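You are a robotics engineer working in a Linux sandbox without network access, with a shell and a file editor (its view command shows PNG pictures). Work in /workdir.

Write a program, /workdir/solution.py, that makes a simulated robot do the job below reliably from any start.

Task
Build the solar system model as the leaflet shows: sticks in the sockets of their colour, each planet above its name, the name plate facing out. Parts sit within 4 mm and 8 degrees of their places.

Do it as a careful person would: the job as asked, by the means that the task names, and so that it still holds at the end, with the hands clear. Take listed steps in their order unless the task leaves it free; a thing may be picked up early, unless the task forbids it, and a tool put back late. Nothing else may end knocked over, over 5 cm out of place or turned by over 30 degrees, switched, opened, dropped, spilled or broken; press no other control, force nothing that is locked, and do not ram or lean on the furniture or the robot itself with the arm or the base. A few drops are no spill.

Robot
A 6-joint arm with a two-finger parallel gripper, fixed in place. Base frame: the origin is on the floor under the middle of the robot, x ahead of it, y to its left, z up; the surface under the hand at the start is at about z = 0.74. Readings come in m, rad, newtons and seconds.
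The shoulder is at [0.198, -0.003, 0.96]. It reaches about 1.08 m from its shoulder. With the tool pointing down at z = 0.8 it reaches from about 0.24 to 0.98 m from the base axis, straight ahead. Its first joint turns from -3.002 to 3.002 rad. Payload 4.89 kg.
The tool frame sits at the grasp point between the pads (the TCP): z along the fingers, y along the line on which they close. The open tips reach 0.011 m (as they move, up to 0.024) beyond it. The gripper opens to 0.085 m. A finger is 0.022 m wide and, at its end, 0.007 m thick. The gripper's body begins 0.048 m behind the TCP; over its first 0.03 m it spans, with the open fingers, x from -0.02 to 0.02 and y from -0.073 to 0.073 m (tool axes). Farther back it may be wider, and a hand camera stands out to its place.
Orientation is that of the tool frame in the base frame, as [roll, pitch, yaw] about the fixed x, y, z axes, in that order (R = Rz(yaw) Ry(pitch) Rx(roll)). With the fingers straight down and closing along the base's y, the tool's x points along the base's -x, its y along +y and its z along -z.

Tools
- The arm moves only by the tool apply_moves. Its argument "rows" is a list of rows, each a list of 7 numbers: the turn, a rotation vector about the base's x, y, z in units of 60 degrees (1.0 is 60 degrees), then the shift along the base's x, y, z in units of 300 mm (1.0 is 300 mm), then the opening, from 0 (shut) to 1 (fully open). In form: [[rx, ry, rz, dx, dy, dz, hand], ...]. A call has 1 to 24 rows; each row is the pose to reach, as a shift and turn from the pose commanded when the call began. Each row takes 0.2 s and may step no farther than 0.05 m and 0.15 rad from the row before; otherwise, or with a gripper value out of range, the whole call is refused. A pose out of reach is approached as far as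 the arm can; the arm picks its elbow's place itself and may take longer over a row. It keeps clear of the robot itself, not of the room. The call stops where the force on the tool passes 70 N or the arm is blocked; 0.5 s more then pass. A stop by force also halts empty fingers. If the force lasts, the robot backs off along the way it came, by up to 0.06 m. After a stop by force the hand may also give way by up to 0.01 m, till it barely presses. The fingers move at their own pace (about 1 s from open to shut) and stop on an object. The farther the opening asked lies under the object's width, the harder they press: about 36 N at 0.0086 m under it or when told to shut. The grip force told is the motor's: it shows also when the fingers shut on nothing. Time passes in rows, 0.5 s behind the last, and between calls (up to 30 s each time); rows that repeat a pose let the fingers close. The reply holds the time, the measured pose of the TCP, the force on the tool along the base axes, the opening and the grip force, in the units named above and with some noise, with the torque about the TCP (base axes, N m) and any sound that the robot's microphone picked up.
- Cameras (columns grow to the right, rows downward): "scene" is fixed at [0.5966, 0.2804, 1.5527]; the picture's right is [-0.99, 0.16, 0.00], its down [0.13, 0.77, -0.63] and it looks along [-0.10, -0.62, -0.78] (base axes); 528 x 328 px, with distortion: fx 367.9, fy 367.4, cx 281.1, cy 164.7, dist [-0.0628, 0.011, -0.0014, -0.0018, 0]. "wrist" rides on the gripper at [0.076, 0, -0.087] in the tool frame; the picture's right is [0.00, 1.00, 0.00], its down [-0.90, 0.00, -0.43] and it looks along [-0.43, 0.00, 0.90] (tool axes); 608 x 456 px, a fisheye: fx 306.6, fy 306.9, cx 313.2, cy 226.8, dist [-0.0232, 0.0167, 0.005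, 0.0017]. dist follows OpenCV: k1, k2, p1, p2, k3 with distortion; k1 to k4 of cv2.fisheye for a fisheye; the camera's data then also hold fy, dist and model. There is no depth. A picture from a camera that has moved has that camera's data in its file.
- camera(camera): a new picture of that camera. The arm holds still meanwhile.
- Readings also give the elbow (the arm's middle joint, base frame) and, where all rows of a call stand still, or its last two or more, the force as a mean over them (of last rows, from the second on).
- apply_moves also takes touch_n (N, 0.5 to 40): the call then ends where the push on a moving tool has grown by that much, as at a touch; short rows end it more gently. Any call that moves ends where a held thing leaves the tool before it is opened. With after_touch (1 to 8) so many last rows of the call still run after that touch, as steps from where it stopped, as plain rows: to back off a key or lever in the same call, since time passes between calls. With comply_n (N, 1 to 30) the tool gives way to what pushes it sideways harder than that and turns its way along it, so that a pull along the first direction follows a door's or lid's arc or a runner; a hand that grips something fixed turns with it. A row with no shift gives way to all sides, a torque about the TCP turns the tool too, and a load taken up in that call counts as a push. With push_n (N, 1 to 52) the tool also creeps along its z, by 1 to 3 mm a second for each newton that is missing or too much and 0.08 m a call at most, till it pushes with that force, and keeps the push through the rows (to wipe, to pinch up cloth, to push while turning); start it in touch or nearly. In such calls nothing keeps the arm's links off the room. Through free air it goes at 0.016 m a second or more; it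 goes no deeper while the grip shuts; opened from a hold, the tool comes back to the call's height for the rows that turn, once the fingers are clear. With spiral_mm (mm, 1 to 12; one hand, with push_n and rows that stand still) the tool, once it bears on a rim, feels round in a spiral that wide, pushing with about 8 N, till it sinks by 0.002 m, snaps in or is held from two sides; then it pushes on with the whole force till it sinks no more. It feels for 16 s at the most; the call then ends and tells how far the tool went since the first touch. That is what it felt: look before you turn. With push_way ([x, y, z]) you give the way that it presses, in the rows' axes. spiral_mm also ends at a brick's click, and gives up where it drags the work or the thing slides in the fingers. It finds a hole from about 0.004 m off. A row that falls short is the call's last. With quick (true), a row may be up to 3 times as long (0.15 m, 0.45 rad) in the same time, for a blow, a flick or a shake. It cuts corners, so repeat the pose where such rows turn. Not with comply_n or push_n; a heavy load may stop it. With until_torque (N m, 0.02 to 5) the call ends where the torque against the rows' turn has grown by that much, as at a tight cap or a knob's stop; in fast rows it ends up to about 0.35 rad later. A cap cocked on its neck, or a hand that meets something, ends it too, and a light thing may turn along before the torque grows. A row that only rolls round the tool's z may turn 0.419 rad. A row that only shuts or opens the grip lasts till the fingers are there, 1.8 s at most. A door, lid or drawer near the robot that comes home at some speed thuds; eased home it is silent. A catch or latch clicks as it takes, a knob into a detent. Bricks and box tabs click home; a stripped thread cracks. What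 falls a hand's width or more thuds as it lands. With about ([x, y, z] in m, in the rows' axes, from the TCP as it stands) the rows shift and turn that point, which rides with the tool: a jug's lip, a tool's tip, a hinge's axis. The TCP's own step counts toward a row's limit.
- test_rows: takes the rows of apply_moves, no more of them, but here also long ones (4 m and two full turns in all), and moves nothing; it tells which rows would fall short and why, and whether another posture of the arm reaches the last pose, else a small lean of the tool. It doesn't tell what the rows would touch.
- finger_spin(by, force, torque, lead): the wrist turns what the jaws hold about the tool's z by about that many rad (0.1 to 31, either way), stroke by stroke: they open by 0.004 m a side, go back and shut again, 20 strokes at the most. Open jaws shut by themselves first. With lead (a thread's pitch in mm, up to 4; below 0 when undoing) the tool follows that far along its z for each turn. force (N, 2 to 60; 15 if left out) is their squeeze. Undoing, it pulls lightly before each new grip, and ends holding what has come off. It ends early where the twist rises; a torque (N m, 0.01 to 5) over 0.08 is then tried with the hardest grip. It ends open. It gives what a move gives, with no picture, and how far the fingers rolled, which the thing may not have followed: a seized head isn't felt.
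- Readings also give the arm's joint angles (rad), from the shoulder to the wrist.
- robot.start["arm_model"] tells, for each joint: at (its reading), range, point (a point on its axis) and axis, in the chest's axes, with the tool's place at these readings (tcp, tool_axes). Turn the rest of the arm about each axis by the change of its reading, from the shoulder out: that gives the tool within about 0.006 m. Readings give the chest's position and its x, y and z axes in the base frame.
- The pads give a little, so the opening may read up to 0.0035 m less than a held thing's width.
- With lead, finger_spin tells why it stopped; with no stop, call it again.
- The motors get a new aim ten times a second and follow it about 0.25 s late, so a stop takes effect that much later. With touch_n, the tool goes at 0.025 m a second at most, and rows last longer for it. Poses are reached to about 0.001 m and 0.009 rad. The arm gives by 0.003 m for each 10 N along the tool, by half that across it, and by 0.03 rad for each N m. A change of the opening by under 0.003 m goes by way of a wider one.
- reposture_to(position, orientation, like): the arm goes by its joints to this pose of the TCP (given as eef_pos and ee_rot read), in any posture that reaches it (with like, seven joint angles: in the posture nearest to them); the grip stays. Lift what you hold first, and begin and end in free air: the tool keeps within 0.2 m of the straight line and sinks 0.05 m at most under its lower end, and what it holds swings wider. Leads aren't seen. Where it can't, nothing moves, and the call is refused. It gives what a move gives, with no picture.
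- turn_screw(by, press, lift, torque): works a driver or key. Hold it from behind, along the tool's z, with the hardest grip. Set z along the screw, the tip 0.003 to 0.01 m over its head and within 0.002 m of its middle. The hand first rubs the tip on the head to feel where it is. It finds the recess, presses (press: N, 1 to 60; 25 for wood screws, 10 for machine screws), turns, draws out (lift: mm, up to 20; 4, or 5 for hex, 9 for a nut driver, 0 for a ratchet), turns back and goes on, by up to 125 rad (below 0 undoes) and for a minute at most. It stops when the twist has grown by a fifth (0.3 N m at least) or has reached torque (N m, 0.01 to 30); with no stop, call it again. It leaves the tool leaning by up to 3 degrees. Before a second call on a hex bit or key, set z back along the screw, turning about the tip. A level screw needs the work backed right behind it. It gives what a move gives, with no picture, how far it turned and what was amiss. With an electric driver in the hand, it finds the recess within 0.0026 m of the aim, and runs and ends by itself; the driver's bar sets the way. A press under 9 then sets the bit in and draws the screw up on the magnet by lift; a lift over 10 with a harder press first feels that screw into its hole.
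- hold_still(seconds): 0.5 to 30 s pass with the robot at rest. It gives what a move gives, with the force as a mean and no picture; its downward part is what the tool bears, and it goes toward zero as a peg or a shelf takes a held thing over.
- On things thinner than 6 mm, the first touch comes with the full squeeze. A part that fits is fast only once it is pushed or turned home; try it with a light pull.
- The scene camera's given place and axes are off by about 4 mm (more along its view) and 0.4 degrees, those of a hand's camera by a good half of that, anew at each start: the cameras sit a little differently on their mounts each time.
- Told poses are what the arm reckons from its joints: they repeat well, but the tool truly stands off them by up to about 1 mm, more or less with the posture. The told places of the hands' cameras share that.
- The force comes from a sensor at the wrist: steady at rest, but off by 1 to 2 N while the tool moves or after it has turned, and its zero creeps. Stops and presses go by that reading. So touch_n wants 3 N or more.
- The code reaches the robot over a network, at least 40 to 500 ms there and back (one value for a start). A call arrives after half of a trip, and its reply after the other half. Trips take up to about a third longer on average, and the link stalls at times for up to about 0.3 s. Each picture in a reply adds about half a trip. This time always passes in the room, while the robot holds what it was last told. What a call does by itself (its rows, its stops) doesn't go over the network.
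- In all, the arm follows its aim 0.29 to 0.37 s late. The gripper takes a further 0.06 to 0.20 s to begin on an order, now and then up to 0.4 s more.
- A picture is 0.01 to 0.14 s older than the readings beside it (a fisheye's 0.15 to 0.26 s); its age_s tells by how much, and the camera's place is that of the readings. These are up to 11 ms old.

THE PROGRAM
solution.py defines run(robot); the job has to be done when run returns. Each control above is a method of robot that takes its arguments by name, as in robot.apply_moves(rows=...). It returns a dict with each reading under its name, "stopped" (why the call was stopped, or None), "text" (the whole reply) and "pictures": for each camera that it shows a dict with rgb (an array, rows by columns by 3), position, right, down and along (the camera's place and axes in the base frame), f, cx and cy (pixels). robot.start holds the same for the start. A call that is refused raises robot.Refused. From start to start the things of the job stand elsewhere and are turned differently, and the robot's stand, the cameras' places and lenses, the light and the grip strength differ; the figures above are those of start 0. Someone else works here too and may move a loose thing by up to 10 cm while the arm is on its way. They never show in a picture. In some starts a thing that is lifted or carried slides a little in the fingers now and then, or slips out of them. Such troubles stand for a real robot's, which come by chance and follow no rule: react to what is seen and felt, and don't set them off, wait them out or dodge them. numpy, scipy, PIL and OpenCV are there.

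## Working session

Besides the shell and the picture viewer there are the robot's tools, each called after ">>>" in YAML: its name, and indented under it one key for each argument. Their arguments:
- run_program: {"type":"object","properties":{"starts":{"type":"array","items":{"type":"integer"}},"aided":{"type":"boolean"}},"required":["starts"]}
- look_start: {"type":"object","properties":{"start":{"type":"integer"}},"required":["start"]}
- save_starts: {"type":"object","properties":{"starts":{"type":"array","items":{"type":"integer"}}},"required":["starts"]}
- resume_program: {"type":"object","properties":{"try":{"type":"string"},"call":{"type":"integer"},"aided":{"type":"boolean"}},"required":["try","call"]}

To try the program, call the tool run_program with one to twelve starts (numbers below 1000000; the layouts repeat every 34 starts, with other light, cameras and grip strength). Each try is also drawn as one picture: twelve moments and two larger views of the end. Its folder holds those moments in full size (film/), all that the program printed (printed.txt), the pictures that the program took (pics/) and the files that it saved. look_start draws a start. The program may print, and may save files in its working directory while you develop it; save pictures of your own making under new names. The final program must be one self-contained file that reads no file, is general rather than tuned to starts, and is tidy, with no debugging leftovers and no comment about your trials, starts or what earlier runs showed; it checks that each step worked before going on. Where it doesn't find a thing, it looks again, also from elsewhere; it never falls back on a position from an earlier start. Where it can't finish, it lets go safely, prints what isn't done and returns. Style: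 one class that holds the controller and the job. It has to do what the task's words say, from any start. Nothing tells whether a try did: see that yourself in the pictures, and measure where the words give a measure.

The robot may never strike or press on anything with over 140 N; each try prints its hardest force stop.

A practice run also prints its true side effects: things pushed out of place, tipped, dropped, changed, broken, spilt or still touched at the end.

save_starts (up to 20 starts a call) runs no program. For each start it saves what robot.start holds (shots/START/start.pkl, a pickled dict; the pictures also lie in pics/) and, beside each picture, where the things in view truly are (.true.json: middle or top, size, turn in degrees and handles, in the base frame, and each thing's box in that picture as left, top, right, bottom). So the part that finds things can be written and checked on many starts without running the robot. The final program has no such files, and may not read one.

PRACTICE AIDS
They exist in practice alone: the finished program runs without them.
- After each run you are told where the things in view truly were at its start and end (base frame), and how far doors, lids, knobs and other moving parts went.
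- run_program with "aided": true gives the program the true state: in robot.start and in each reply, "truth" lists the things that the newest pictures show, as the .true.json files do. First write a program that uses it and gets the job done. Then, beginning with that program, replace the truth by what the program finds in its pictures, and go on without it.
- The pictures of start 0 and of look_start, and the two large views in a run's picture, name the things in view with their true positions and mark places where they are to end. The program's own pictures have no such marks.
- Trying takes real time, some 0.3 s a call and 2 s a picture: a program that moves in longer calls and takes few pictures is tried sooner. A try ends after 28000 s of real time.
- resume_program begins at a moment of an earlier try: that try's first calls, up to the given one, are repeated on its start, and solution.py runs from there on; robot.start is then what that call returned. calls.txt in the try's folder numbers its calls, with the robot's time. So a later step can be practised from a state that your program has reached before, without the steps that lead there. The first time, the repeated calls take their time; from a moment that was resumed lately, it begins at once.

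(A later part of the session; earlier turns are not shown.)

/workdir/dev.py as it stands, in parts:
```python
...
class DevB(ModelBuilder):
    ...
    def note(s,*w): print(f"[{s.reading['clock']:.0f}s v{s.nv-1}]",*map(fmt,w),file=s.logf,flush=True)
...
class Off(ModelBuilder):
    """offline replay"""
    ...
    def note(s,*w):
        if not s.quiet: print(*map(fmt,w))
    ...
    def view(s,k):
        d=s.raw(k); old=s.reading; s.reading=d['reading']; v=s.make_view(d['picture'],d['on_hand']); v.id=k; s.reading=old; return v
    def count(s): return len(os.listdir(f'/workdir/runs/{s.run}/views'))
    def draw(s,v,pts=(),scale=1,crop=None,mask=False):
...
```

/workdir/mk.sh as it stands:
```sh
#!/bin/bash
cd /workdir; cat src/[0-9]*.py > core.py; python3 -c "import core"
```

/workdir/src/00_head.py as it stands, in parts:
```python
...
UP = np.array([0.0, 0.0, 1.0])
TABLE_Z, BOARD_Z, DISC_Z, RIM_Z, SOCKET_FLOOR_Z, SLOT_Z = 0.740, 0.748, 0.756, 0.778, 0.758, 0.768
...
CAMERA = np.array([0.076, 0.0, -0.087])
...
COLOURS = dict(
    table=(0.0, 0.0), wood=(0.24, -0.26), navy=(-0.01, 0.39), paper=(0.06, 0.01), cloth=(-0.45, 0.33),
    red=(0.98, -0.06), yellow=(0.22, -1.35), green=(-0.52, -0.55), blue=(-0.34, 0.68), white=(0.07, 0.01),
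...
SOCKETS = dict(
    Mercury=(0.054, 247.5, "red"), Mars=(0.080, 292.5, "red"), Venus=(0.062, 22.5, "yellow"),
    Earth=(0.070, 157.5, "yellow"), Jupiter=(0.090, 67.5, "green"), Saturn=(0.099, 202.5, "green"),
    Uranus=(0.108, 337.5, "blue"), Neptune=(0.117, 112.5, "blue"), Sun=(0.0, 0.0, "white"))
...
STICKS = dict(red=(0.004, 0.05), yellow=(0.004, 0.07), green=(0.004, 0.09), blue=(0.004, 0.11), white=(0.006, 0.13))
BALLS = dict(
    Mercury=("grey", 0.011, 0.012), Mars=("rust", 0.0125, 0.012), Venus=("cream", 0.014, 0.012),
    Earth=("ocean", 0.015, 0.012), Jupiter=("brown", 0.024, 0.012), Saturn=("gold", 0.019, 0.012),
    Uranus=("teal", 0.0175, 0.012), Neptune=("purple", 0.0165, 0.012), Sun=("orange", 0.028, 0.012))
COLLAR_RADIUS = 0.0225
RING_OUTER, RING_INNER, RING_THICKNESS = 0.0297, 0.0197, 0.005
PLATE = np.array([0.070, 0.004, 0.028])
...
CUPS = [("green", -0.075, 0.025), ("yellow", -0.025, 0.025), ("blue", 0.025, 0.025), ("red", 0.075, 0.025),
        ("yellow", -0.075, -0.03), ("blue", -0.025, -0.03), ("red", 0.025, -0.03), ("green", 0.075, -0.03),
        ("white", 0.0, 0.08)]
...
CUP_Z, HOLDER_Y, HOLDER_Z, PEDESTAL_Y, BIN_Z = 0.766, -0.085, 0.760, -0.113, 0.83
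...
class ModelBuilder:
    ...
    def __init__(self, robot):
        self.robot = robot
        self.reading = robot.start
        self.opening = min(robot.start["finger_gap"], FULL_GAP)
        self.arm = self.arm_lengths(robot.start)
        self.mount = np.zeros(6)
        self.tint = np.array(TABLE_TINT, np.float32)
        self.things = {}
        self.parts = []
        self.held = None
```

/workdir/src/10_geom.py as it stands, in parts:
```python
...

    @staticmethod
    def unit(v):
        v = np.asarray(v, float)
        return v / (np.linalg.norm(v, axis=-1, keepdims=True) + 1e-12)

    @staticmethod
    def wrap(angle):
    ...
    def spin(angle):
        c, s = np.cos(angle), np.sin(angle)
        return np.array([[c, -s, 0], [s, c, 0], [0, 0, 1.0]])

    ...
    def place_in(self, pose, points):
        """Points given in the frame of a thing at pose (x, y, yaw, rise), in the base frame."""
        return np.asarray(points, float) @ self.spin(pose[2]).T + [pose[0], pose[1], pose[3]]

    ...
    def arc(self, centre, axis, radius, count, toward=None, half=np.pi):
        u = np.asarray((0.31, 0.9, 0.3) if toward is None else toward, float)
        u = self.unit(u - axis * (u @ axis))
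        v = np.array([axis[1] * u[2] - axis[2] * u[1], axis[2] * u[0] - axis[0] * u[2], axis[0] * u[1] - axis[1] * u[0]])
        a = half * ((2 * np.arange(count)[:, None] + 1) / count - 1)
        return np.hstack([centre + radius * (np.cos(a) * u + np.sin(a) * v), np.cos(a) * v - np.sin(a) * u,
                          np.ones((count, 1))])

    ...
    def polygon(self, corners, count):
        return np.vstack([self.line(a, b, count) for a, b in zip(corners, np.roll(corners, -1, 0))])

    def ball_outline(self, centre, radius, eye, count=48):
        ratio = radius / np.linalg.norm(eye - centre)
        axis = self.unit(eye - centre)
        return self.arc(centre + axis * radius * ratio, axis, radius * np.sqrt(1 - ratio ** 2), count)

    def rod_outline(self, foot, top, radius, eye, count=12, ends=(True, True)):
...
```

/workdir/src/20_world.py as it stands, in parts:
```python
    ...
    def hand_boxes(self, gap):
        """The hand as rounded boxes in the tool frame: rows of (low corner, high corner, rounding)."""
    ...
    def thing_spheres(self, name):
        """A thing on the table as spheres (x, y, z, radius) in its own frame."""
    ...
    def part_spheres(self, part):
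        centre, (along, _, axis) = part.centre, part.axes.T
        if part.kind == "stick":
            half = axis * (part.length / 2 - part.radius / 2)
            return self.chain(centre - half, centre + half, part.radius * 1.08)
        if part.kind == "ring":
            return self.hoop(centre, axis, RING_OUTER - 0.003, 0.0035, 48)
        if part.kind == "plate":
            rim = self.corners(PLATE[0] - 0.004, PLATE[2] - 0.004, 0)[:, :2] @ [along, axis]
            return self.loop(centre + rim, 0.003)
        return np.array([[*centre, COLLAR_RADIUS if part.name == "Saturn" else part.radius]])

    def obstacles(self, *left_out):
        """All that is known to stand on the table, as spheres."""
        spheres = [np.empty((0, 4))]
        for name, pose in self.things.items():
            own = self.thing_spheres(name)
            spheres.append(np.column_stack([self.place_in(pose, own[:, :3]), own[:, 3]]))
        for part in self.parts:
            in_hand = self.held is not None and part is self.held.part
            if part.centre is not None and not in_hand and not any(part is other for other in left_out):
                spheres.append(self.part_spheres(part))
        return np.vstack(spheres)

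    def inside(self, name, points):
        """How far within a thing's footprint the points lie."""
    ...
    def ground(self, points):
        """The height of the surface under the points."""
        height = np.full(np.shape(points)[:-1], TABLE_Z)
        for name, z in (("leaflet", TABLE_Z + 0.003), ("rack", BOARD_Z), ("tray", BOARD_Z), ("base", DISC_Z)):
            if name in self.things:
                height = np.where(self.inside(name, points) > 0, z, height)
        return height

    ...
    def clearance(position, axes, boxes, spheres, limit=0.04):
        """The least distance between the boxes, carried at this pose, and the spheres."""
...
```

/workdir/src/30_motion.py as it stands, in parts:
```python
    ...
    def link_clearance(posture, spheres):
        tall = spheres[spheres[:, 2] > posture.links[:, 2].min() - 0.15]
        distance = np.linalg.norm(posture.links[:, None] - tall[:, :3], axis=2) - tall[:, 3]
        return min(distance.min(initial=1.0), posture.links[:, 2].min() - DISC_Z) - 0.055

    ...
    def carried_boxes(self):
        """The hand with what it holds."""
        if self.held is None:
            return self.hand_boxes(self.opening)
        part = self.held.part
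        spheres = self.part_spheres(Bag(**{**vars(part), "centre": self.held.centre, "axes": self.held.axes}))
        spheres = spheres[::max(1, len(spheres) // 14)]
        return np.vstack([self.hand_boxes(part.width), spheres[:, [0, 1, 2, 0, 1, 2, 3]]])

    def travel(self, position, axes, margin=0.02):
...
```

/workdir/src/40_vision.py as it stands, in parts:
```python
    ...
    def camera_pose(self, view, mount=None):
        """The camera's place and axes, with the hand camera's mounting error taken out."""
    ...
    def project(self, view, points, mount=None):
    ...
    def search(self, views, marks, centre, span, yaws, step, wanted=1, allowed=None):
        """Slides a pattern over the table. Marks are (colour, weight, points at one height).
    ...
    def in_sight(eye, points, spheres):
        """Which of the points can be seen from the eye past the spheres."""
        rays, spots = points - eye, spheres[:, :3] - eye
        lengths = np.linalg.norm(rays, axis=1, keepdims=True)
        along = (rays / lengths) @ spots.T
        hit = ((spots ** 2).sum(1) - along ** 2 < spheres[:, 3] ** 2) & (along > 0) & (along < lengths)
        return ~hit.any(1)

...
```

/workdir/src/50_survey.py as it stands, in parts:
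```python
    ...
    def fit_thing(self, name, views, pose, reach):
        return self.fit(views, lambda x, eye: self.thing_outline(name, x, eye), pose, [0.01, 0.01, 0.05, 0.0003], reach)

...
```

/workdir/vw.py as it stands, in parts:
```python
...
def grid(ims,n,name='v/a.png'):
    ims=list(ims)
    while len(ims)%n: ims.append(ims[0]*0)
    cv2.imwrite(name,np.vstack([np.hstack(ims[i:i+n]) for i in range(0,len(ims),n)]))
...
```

```bash
cd /workdir && python3 - <<'E'
def sub(f,a,b):
    s=open(f).read(); assert s.count(a)==1,(f,a,s.count(a)); open(f,'w').write(s.replace(a,b))
sub('src/00_head.py','cloth=(-0.45, 0.33)','cloth=(-0.45, 0.30)')
sub('src/00_head.py','COLLAR_RADIUS = 0.0225\n','FLAT_RADIUS, COLLAR_RADIUS, COLLAR_DROP = 0.0062, 0.0225, 0.003\n')
sub('src/20_world.py','half = axis * (part.length / 2 - part.radius / 2)','half = axis * (part.half - part.radius / 2)')
sub('src/30_motion.py','''        part = self.held.part
        spheres = self.part_spheres(Bag(**{**vars(part), "centre": self.held.centre, "axes": self.held.axes}))
        spheres = spheres[::max(1, len(spheres) // 14)]
        return np.vstack([self.hand_boxes(part.width), spheres[:, [0, 1, 2, 0, 1, 2, 3]]])
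''','''        spheres = self.part_spheres(self.altered(self.held.part, centre=self.held.centre, axes=self.held.axes))
        spheres = spheres[np.linspace(0, len(spheres) - 1, min(len(spheres), 16)).round().astype(int)]
        return np.vstack([self.hand_boxes(self.held.width), spheres[:, [0, 1, 2, 0, 1, 2, 3]]])

    def room(self, position, axes, boxes, spheres):
        """How much room the hand and arm have at a pose and on the way straight up from it."""
        posture = self.posture(position, axes)
        if posture is None or self.inside("table", position + axes @ CAMERA) < -0.18:
            return -1.0
        room = self.link_clearance(posture, spheres)
        for rise in (0, 0.015, 0.035, 0.06, 0.09, 0.12):
            if room > 0:
                room = min(room, self.clearance(position + rise * UP, axes, boxes, spheres))
        return room
''')
sub('src/10_geom.py','''    @staticmethod
    def unit(v):''','''    @staticmethod
    def altered(bag, **changes):
        return Bag(**{**vars(bag), **changes})

    @staticmethod
    def unit(v):''')
open('src/10_geom.py','a').write('''
    def box_outline(self, centre, axes, size, sides):
        """The outline of a box whose faces on these sides (signs along its axes) are turned to the camera."""
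        corners = np.array([(1, 1, -1), (1, -1, -1), (1, -1, 1), (-1, -1, 1), (-1, 1, 1), (-1, 1, -1)]) * sides * size / 2
        return self.polygon(centre + corners[::-int(np.prod(sides))] @ axes.T, 10)
''')
E
cat > src/60_parts.py <<'E'

    # ------------------------------------------------------------------ finding and measuring the parts

    def list_parts(self):
        """The parts in the order of the leaflet. Those that the kit keeps in a holder are expected there."""
        cups = {colour: [(x, y) for c, x, y in CUPS if c == colour] for colour in STICKS}
        rack, tray = self.things["rack"], self.things["tray"]

        def part(kind, name, colour, seat, radius, half, centre=None, axes=np.eye(3)):
            return Bag(kind=kind, name=name, colour=colour, seat=seat, radius=radius, half=half, centre=centre, axes=axes, done=False)

        def stick(seat):
            colour = SOCKETS[seat][2]
            radius, length = STICKS[colour]
            centre = self.place_in(rack, [*cups[colour].pop(), BOARD_Z + length / 2])
            return part("stick", f"{colour} stick of {seat}", colour, seat, radius, length / 2, centre)

        def ball(seat):
            colour, radius, _ = BALLS[seat]
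            return part("ball", seat, colour, seat, radius, np.sqrt(radius ** 2 - FLAT_RADIUS ** 2))

        planets = ("Mars", "Mercury", "Earth", "Venus", "Saturn", "Jupiter", "Neptune", "Uranus")
        ring = part("ring", "ring", "cream", "Saturn", RING_OUTER, RING_THICKNESS / 2, self.place_in(tray, [0, PEDESTAL_Y, 0.7585]))
        plate = part("plate", "name plate", "white", None, PLATE[0] / 2, PLATE[2] / 2,
                     self.place_in(rack, [0, HOLDER_Y, BOARD_Z + PLATE[2] / 2]), self.spin(rack[2]))
        return [*map(stick, planets), *map(ball, planets), ring, stick("Sun"), ball("Sun"), plate]

    def part_outline(self, part, centre, axes, eye):
        axis = axes[:, 2]
        if part.kind == "stick":
            return self.rod_outline(centre - part.half * axis, centre + part.half * axis, part.radius, eye, 20)
        if part.kind == "plate":
            return self.box_outline(centre, axes, PLATE, np.where((eye - part.centre) @ part.axes > 0, 1, -1))
        facing = axis if (eye - part.centre) @ part.axes[:, 2] > 0 else -axis
        if part.kind == "ring":
            far = centre - eye
            return np.vstack([self.arc(centre + part.half * facing, facing, RING_OUTER, 24, far, 1.5),
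                              self.arc(centre - part.half * facing, facing, RING_OUTER, 24, -far, 1.5),
                              self.arc(centre + part.half * facing, -facing, RING_INNER, 16, -far, 1.5)])
        outline = self.ball_outline(centre, part.radius, eye)
        if part.name != "Saturn":
            return outline
        middle = centre - COLLAR_DROP * axis
        collar = self.arc(middle, facing, COLLAR_RADIUS, 48)
        rays = self.unit(outline[:, :3] - eye)
        crossings = eye + rays * ((middle - eye) @ axis / (rays @ axis + 1e-9))[:, None]
        outline[:, 6] = np.linalg.norm(crossings - middle, axis=1) > COLLAR_RADIUS
        collar[:, 6] = self.in_sight(eye, 2 * collar[:, :3] - eye, np.array([[*centre, part.radius]]))
        return np.vstack([outline, collar])

    def fit_part(self, part, views, shift, turn=(1e-3, 1e-3, 1e-3), reach=0.004, frame=np.eye(3), pivot=None):
        """A copy of the part, fitted to the views. It may shift along the frame's axes and turn about them by so much."""
        pivot = part.centre if pivot is None else pivot

        def pose(x):
            change = self.turn(frame @ x[3:])
            return pivot + change @ (part.centre - pivot) + frame @ x[:3], change @ part.axes

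        spheres = self.obstacles(part.name)
        apart = np.linalg.norm(spheres[:, :3] - part.centre, axis=1)
        spheres = spheres[(apart < 0.2) & (spheres[:, 2] > part.centre[2] - max(part.half, part.radius))]
        fit = self.fit(views, lambda x, eye: [(self.part_outline(part, *pose(x), eye), part.colour)],
                       np.zeros(6), [*shift, *turn], reach, spheres)
        centre, axes = pose(fit.values)
        return self.altered(part, centre=centre, axes=axes, share=fit.share, contrast=fit.contrast)

    def part_patterns(self, part):
        """The ways in which a part may rest: (marks, height of its centre over the ground, axes, yaws to try)."""
        z, radius, colour = BOARD_Z - 0.002, part.radius, part.colour
        lying, yaws = self.turn([np.pi / 2, 0, 0]), np.radians(np.arange(0, 180, 6))

        def circle(size, height, count=12):
            return self.arc((z + height) * UP, UP, size, count)[:, :3]

        def rim(width, depth, height):
            return self.polygon(self.corners(width, depth, z + height), 8)[:, :3]

        if part.kind == "ball":
            marks = [(colour, 0.4, circle(0.35 * radius, radius)), (colour, 0.6, circle(0.7 * radius, radius)),
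                     (colour, -1, circle(radius + 0.007, radius, 20))]
            return [(marks, radius - 0.0005, np.eye(3), [0])]
        if part.kind == "ring":
            marks = [(colour, 1, circle(0.025, 0.005, 20)), (colour, -0.5, circle(0.035, 0.005, 20)), (colour, -0.5, circle(0.013, 0.005))]
            return [(marks, part.half, np.eye(3), [0])]
        if part.kind == "plate":
            return [([(colour, 1, rim(0.06, 0.018, 0.004)), (colour, -1, rim(0.08, 0.038, 0.004))], PLATE[1] / 2, lying, yaws),
                    ([(colour, 1, rim(0.06, 0.001, 0.022)), (colour, -1, rim(0.08, 0.03, 0.022))], part.half, np.eye(3), yaws)]
        flat = [(colour, 1, rim(0.001, 1.8 * part.half, radius)), (colour, -1, rim(2 * radius + 0.012, 2 * part.half + 0.012, radius))]
        upright = [mark for height in np.linspace(0.7, 1.9, 4) * part.half
                   for mark in ((colour, 0.25, circle(0.001, height, 2)), (colour, -0.25, circle(radius + 0.008, height)))]
        return [(flat, radius, lying, yaws), (upright, part.half, np.eye(3), [0])]

    def unexplained(self, view, part):
        """The view without the other parts, the sockets, the leaflet and the bin."""
        spheres = self.obstacles(part.name, "rack", "tray")
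        spheres = spheres[spheres[:, 2] + spheres[:, 3] > DISC_Z + 0.002]
        eye, frame = self.camera_pose(view)
        spheres = spheres[self.unit(spheres[:, :3] - eye) @ frame[:, 2] > 0.3]
        sizes = 1.1 * view.lens["f"] * spheres[:, 3] / np.linalg.norm(spheres[:, :3] - eye, axis=1) + 1
        free = view.free.copy()
        for (u, v), size in zip(self.project(view, spheres[:, :3]), sizes):
            cv2.circle(free, (round(u), round(v)), round(size), 0, -1)
        return self.altered(view, free=free)

    def find_part(self, part, views, centre, span):
        """Searches the views for a part around a place and notes the likeliest pose. Tells whether there was one."""
        def allowed(places):
            return (self.inside("table", places) > 0) & (self.inside("leaflet", places) < 0.02)

        masked, best = [self.unexplained(view, part) for view in views], None
        for marks, height, axes, yaws in self.part_patterns(part):
            for pose, score in self.search(masked, marks, centre, span, yaws, 0.004, 3, allowed):
                if score > 0.12:
                    spot = np.append(pose[:2], 0)
                    guess = self.altered(part, centre=spot + (self.ground(spot) + height) * UP, axes=self.spin(pose[2]) @ axes)
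                    near = sorted(views, key=lambda view: np.linalg.norm(self.camera_pose(view)[0] - guess.centre))[:3]
                    turn = (0.3, 0.3, 1e-3) if part.name == "Saturn" else (0.03, 0.03, 0.1)
                    found = self.fit_part(guess, near, (0.005, 0.005, 0.002), turn, 0.006)
                    found.merit = found.share * (score + max(found.contrast, 0))
                    self.note("   candidate", part.name, found.centre, score, found.share, found.contrast)
                    if best is None or found.merit > best.merit:
                        best = found
        if best is None or best.merit < 0.15:
            return False
        part.centre, part.axes = best.centre, best.axes
        return True
E
python3 - <<'E'
def sub(f,a,b):
    s=open(f).read(); assert s.count(a)==1,(f,a,s.count(a)); open(f,'w').write(s.replace(a,b))
sub('/workdir/src/20_world.py','''        """All that is known to stand on the table, as spheres."""
        spheres = [np.empty((0, 4))]
        for name, pose in self.things.items():
            own = self.thing_spheres(name)
            spheres.append(np.column_stack([self.place_in(pose, own[:, :3]), own[:, 3]]))
        for part in self.parts:
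            in_hand = self.held is not None and part is self.held.part
            if part.centre is not None and not in_hand and not any(part is other for other in left_out):
                spheres.append(self.part_spheres(part))
''','''        """All that is known to stand on the table, but for the things and parts named, as spheres."""
        spheres = [np.empty((0, 4))]
        for name, pose in self.things.items():
            if name not in left_out:
                own = self.shapes[name]
                spheres.append(np.column_stack([self.place_in(pose, own[:, :3]), own[:, 3]]))
        for part in self.parts:
            if part.centre is not None and part.name not in left_out and not (self.held and self.held.part is part):
                spheres.append(self.part_spheres(part))
''')
sub('/workdir/src/00_head.py','''        self.things = {}
''','''        self.shapes = {name: self.thing_spheres(name) for name in ("table", "base", "rack", "tray", "leaflet", "bin")}
        self.things = {}
''')
E
cat > t5.py <<'E'
from dev import *
from vw import grid
import time
ims=[]
for run,last in (('009_start2',14),('009_start14',13)):
    o=Off(run,last); views=[o.view(k) for k in range(3,8)]
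    for n in ('rack','tray'): o.things[n]=o.fit_thing(n,views,o.things[n],0.004).values
    o.parts=o.list_parts(); t=time.time()
    for p in o.parts:
        if p.centre is None: print(p.name,o.find_part(p,views,o.things['table'],0.62),p.centre)
    print(time.time()-t)
    for v in (views[0],views[1],views[3]):
        e=o.camera_pose(v)[0]
        ims.append(o.draw(v,[o.part_outline(p,p.centre,p.axes,e) for p in o.parts if p.centre is not None],1))
grid(ims,3)
E
./mk.sh; python3 t5.py
```

```text
   candidate Mars [ 0.5535 -0.3309  0.7589] 0.8246 0.9167 0.8868
Mars True [ 0.5535 -0.3309  0.7589]
   candidate Mercury [ 0.7818 -0.5649  0.7489] 0.6119 0.9028 0.7023
   candidate Mercury [ 0.9588 -0.695   0.7507] 0.4839 0.6333 0.3679
   candidate Mercury [0.9402 0.0984 0.751 ] 0.4658 0.6667 0.6285
Mercury True [ 0.7818 -0.5649  0.7489]
   candidate Earth [ 0.8012 -0.2577  0.7537] 0.3135 0.8550 0.4124
Earth True [ 0.8012 -0.2577  0.7537]
   candidate Venus [ 0.5356 -0.4829  0.752 ] 0.7440 0.8333 0.6814
   candidate Venus [ 0.5779 -0.3811  0.7631] 0.3449 0.5929 0.1838
   candidate Venus [0.6255 0.1275 0.7602] 0.3122 0.4375 0.2111
Venus True [ 0.5356 -0.4829  0.752 ]
   candidate Saturn [ 0.6145 -0.3164  0.7669] 0.7441 0.8199 0.7727
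Saturn True [ 0.6145 -0.3164  0.7669]
   candidate Jupiter [ 0.7479 -0.325   0.7703] 0.5244 0.4028 0.2550
   candidate Jupiter [ 0.772  -0.3312  0.7731] 0.1230 0.4306 0.0700
   candidate Jupiter [0.7377 0.2371 0.7716] 0.1224 0.3545 0.0388
Jupiter True [ 0.7479 -0.325   0.7703]
   candidate Neptune [ 0.6251 -0.2538  0.7566] 0.8524 0.9514 0.9435
Neptune True [ 0.6251 -0.2538  0.7566]
   candidate Uranus [ 0.7162 -0.2478  0.7567] 0.8110 0.8889 0.8541
Uranus True [ 0.7162 -0.2478  0.7567]
   candidate Sun [ 0.6078 -0.5369  0.7655] 0.6221 0.9375 0.8137
   candidate Sun [ 0.615  -0.5246  0.7665] 0.2488 0.3958 0.1120
   candidate Sun [ 0.6292 -0.5463  0.7678] 0.1543 0.4236 0.0639
Sun True [ 0.6078 -0.5369  0.7655]
2.319953203201294
   candidate Mars [ 0.3995 -0.5493  0.7502] 0.6529 0.8403 0.7901
Mars True [ 0.3995 -0.5493  0.7502]
   candidate Mercury [ 0.8523 -0.414   0.7559] 0.5744 0.4699 0.4111
   candidate Mercury [ 0.6098 -0.9396  0.7515] 0.5088 0.6296 0.5249
   candidate Mercury [ 0.0408 -0.5688  0.7482] 0.4819 0.7708 0.6451
Mercury True [ 0.0408 -0.5688  0.7482]
   candidate Earth [ 0.2104 -0.4762  0.7609] 0.3050 0.7451 0.2518
Earth True [ 0.2104 -0.4762  0.7609]
   candidate Venus [ 0.3056 -0.4443  0.761 ] 0.7898 0.8500 0.7578
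   candidate Venus [ 0.141  -0.3964  0.7633] 0.3250 0.5176 0.0820
   candidate Venus [ 0.1205 -0.4167  0.7621] 0.2695 0.3765 0.2310
Venus True [ 0.3056 -0.4443  0.761 ]
   candidate Saturn [ 0.1721 -0.6977  0.7562] 0.7612 0.7974 0.6676
Saturn True [ 0.1721 -0.6977  0.7562]
   candidate Jupiter [ 0.1343 -0.5389  0.771 ] 0.5177 0.5547 0.4716
   candidate Jupiter [ 0.1908 -0.3415  0.7708] 0.1602 0.4479 0.0683
   candidate Jupiter [ 0.1651 -0.3657  0.7715] 0.1420 0.4792 0.0521
Jupiter True [ 0.1343 -0.5389  0.771 ]
   candidate Neptune [ 0.2758 -0.494   0.7639] 0.8977 0.9028 0.8809
Neptune True [ 0.2758 -0.494   0.7639]
   candidate Uranus [ 0.1034 -0.6128  0.755 ] 0.7874 0.8194 0.8279
Uranus True [ 0.1034 -0.6128  0.755 ]
   candidate Sun [ 0.5621 -0.3679  0.7662] 0.6300 0.8403 0.6812
   candidate Sun [ 0.5585 -0.3894  0.7674] 0.2449 0.5139 0.0748
   candidate Sun [ 0.5818 -0.3508  0.7701] 0.1710 0.3681 0.0696
Sun True [ 0.5621 -0.3679  0.7662]
2.1633992195129395
```

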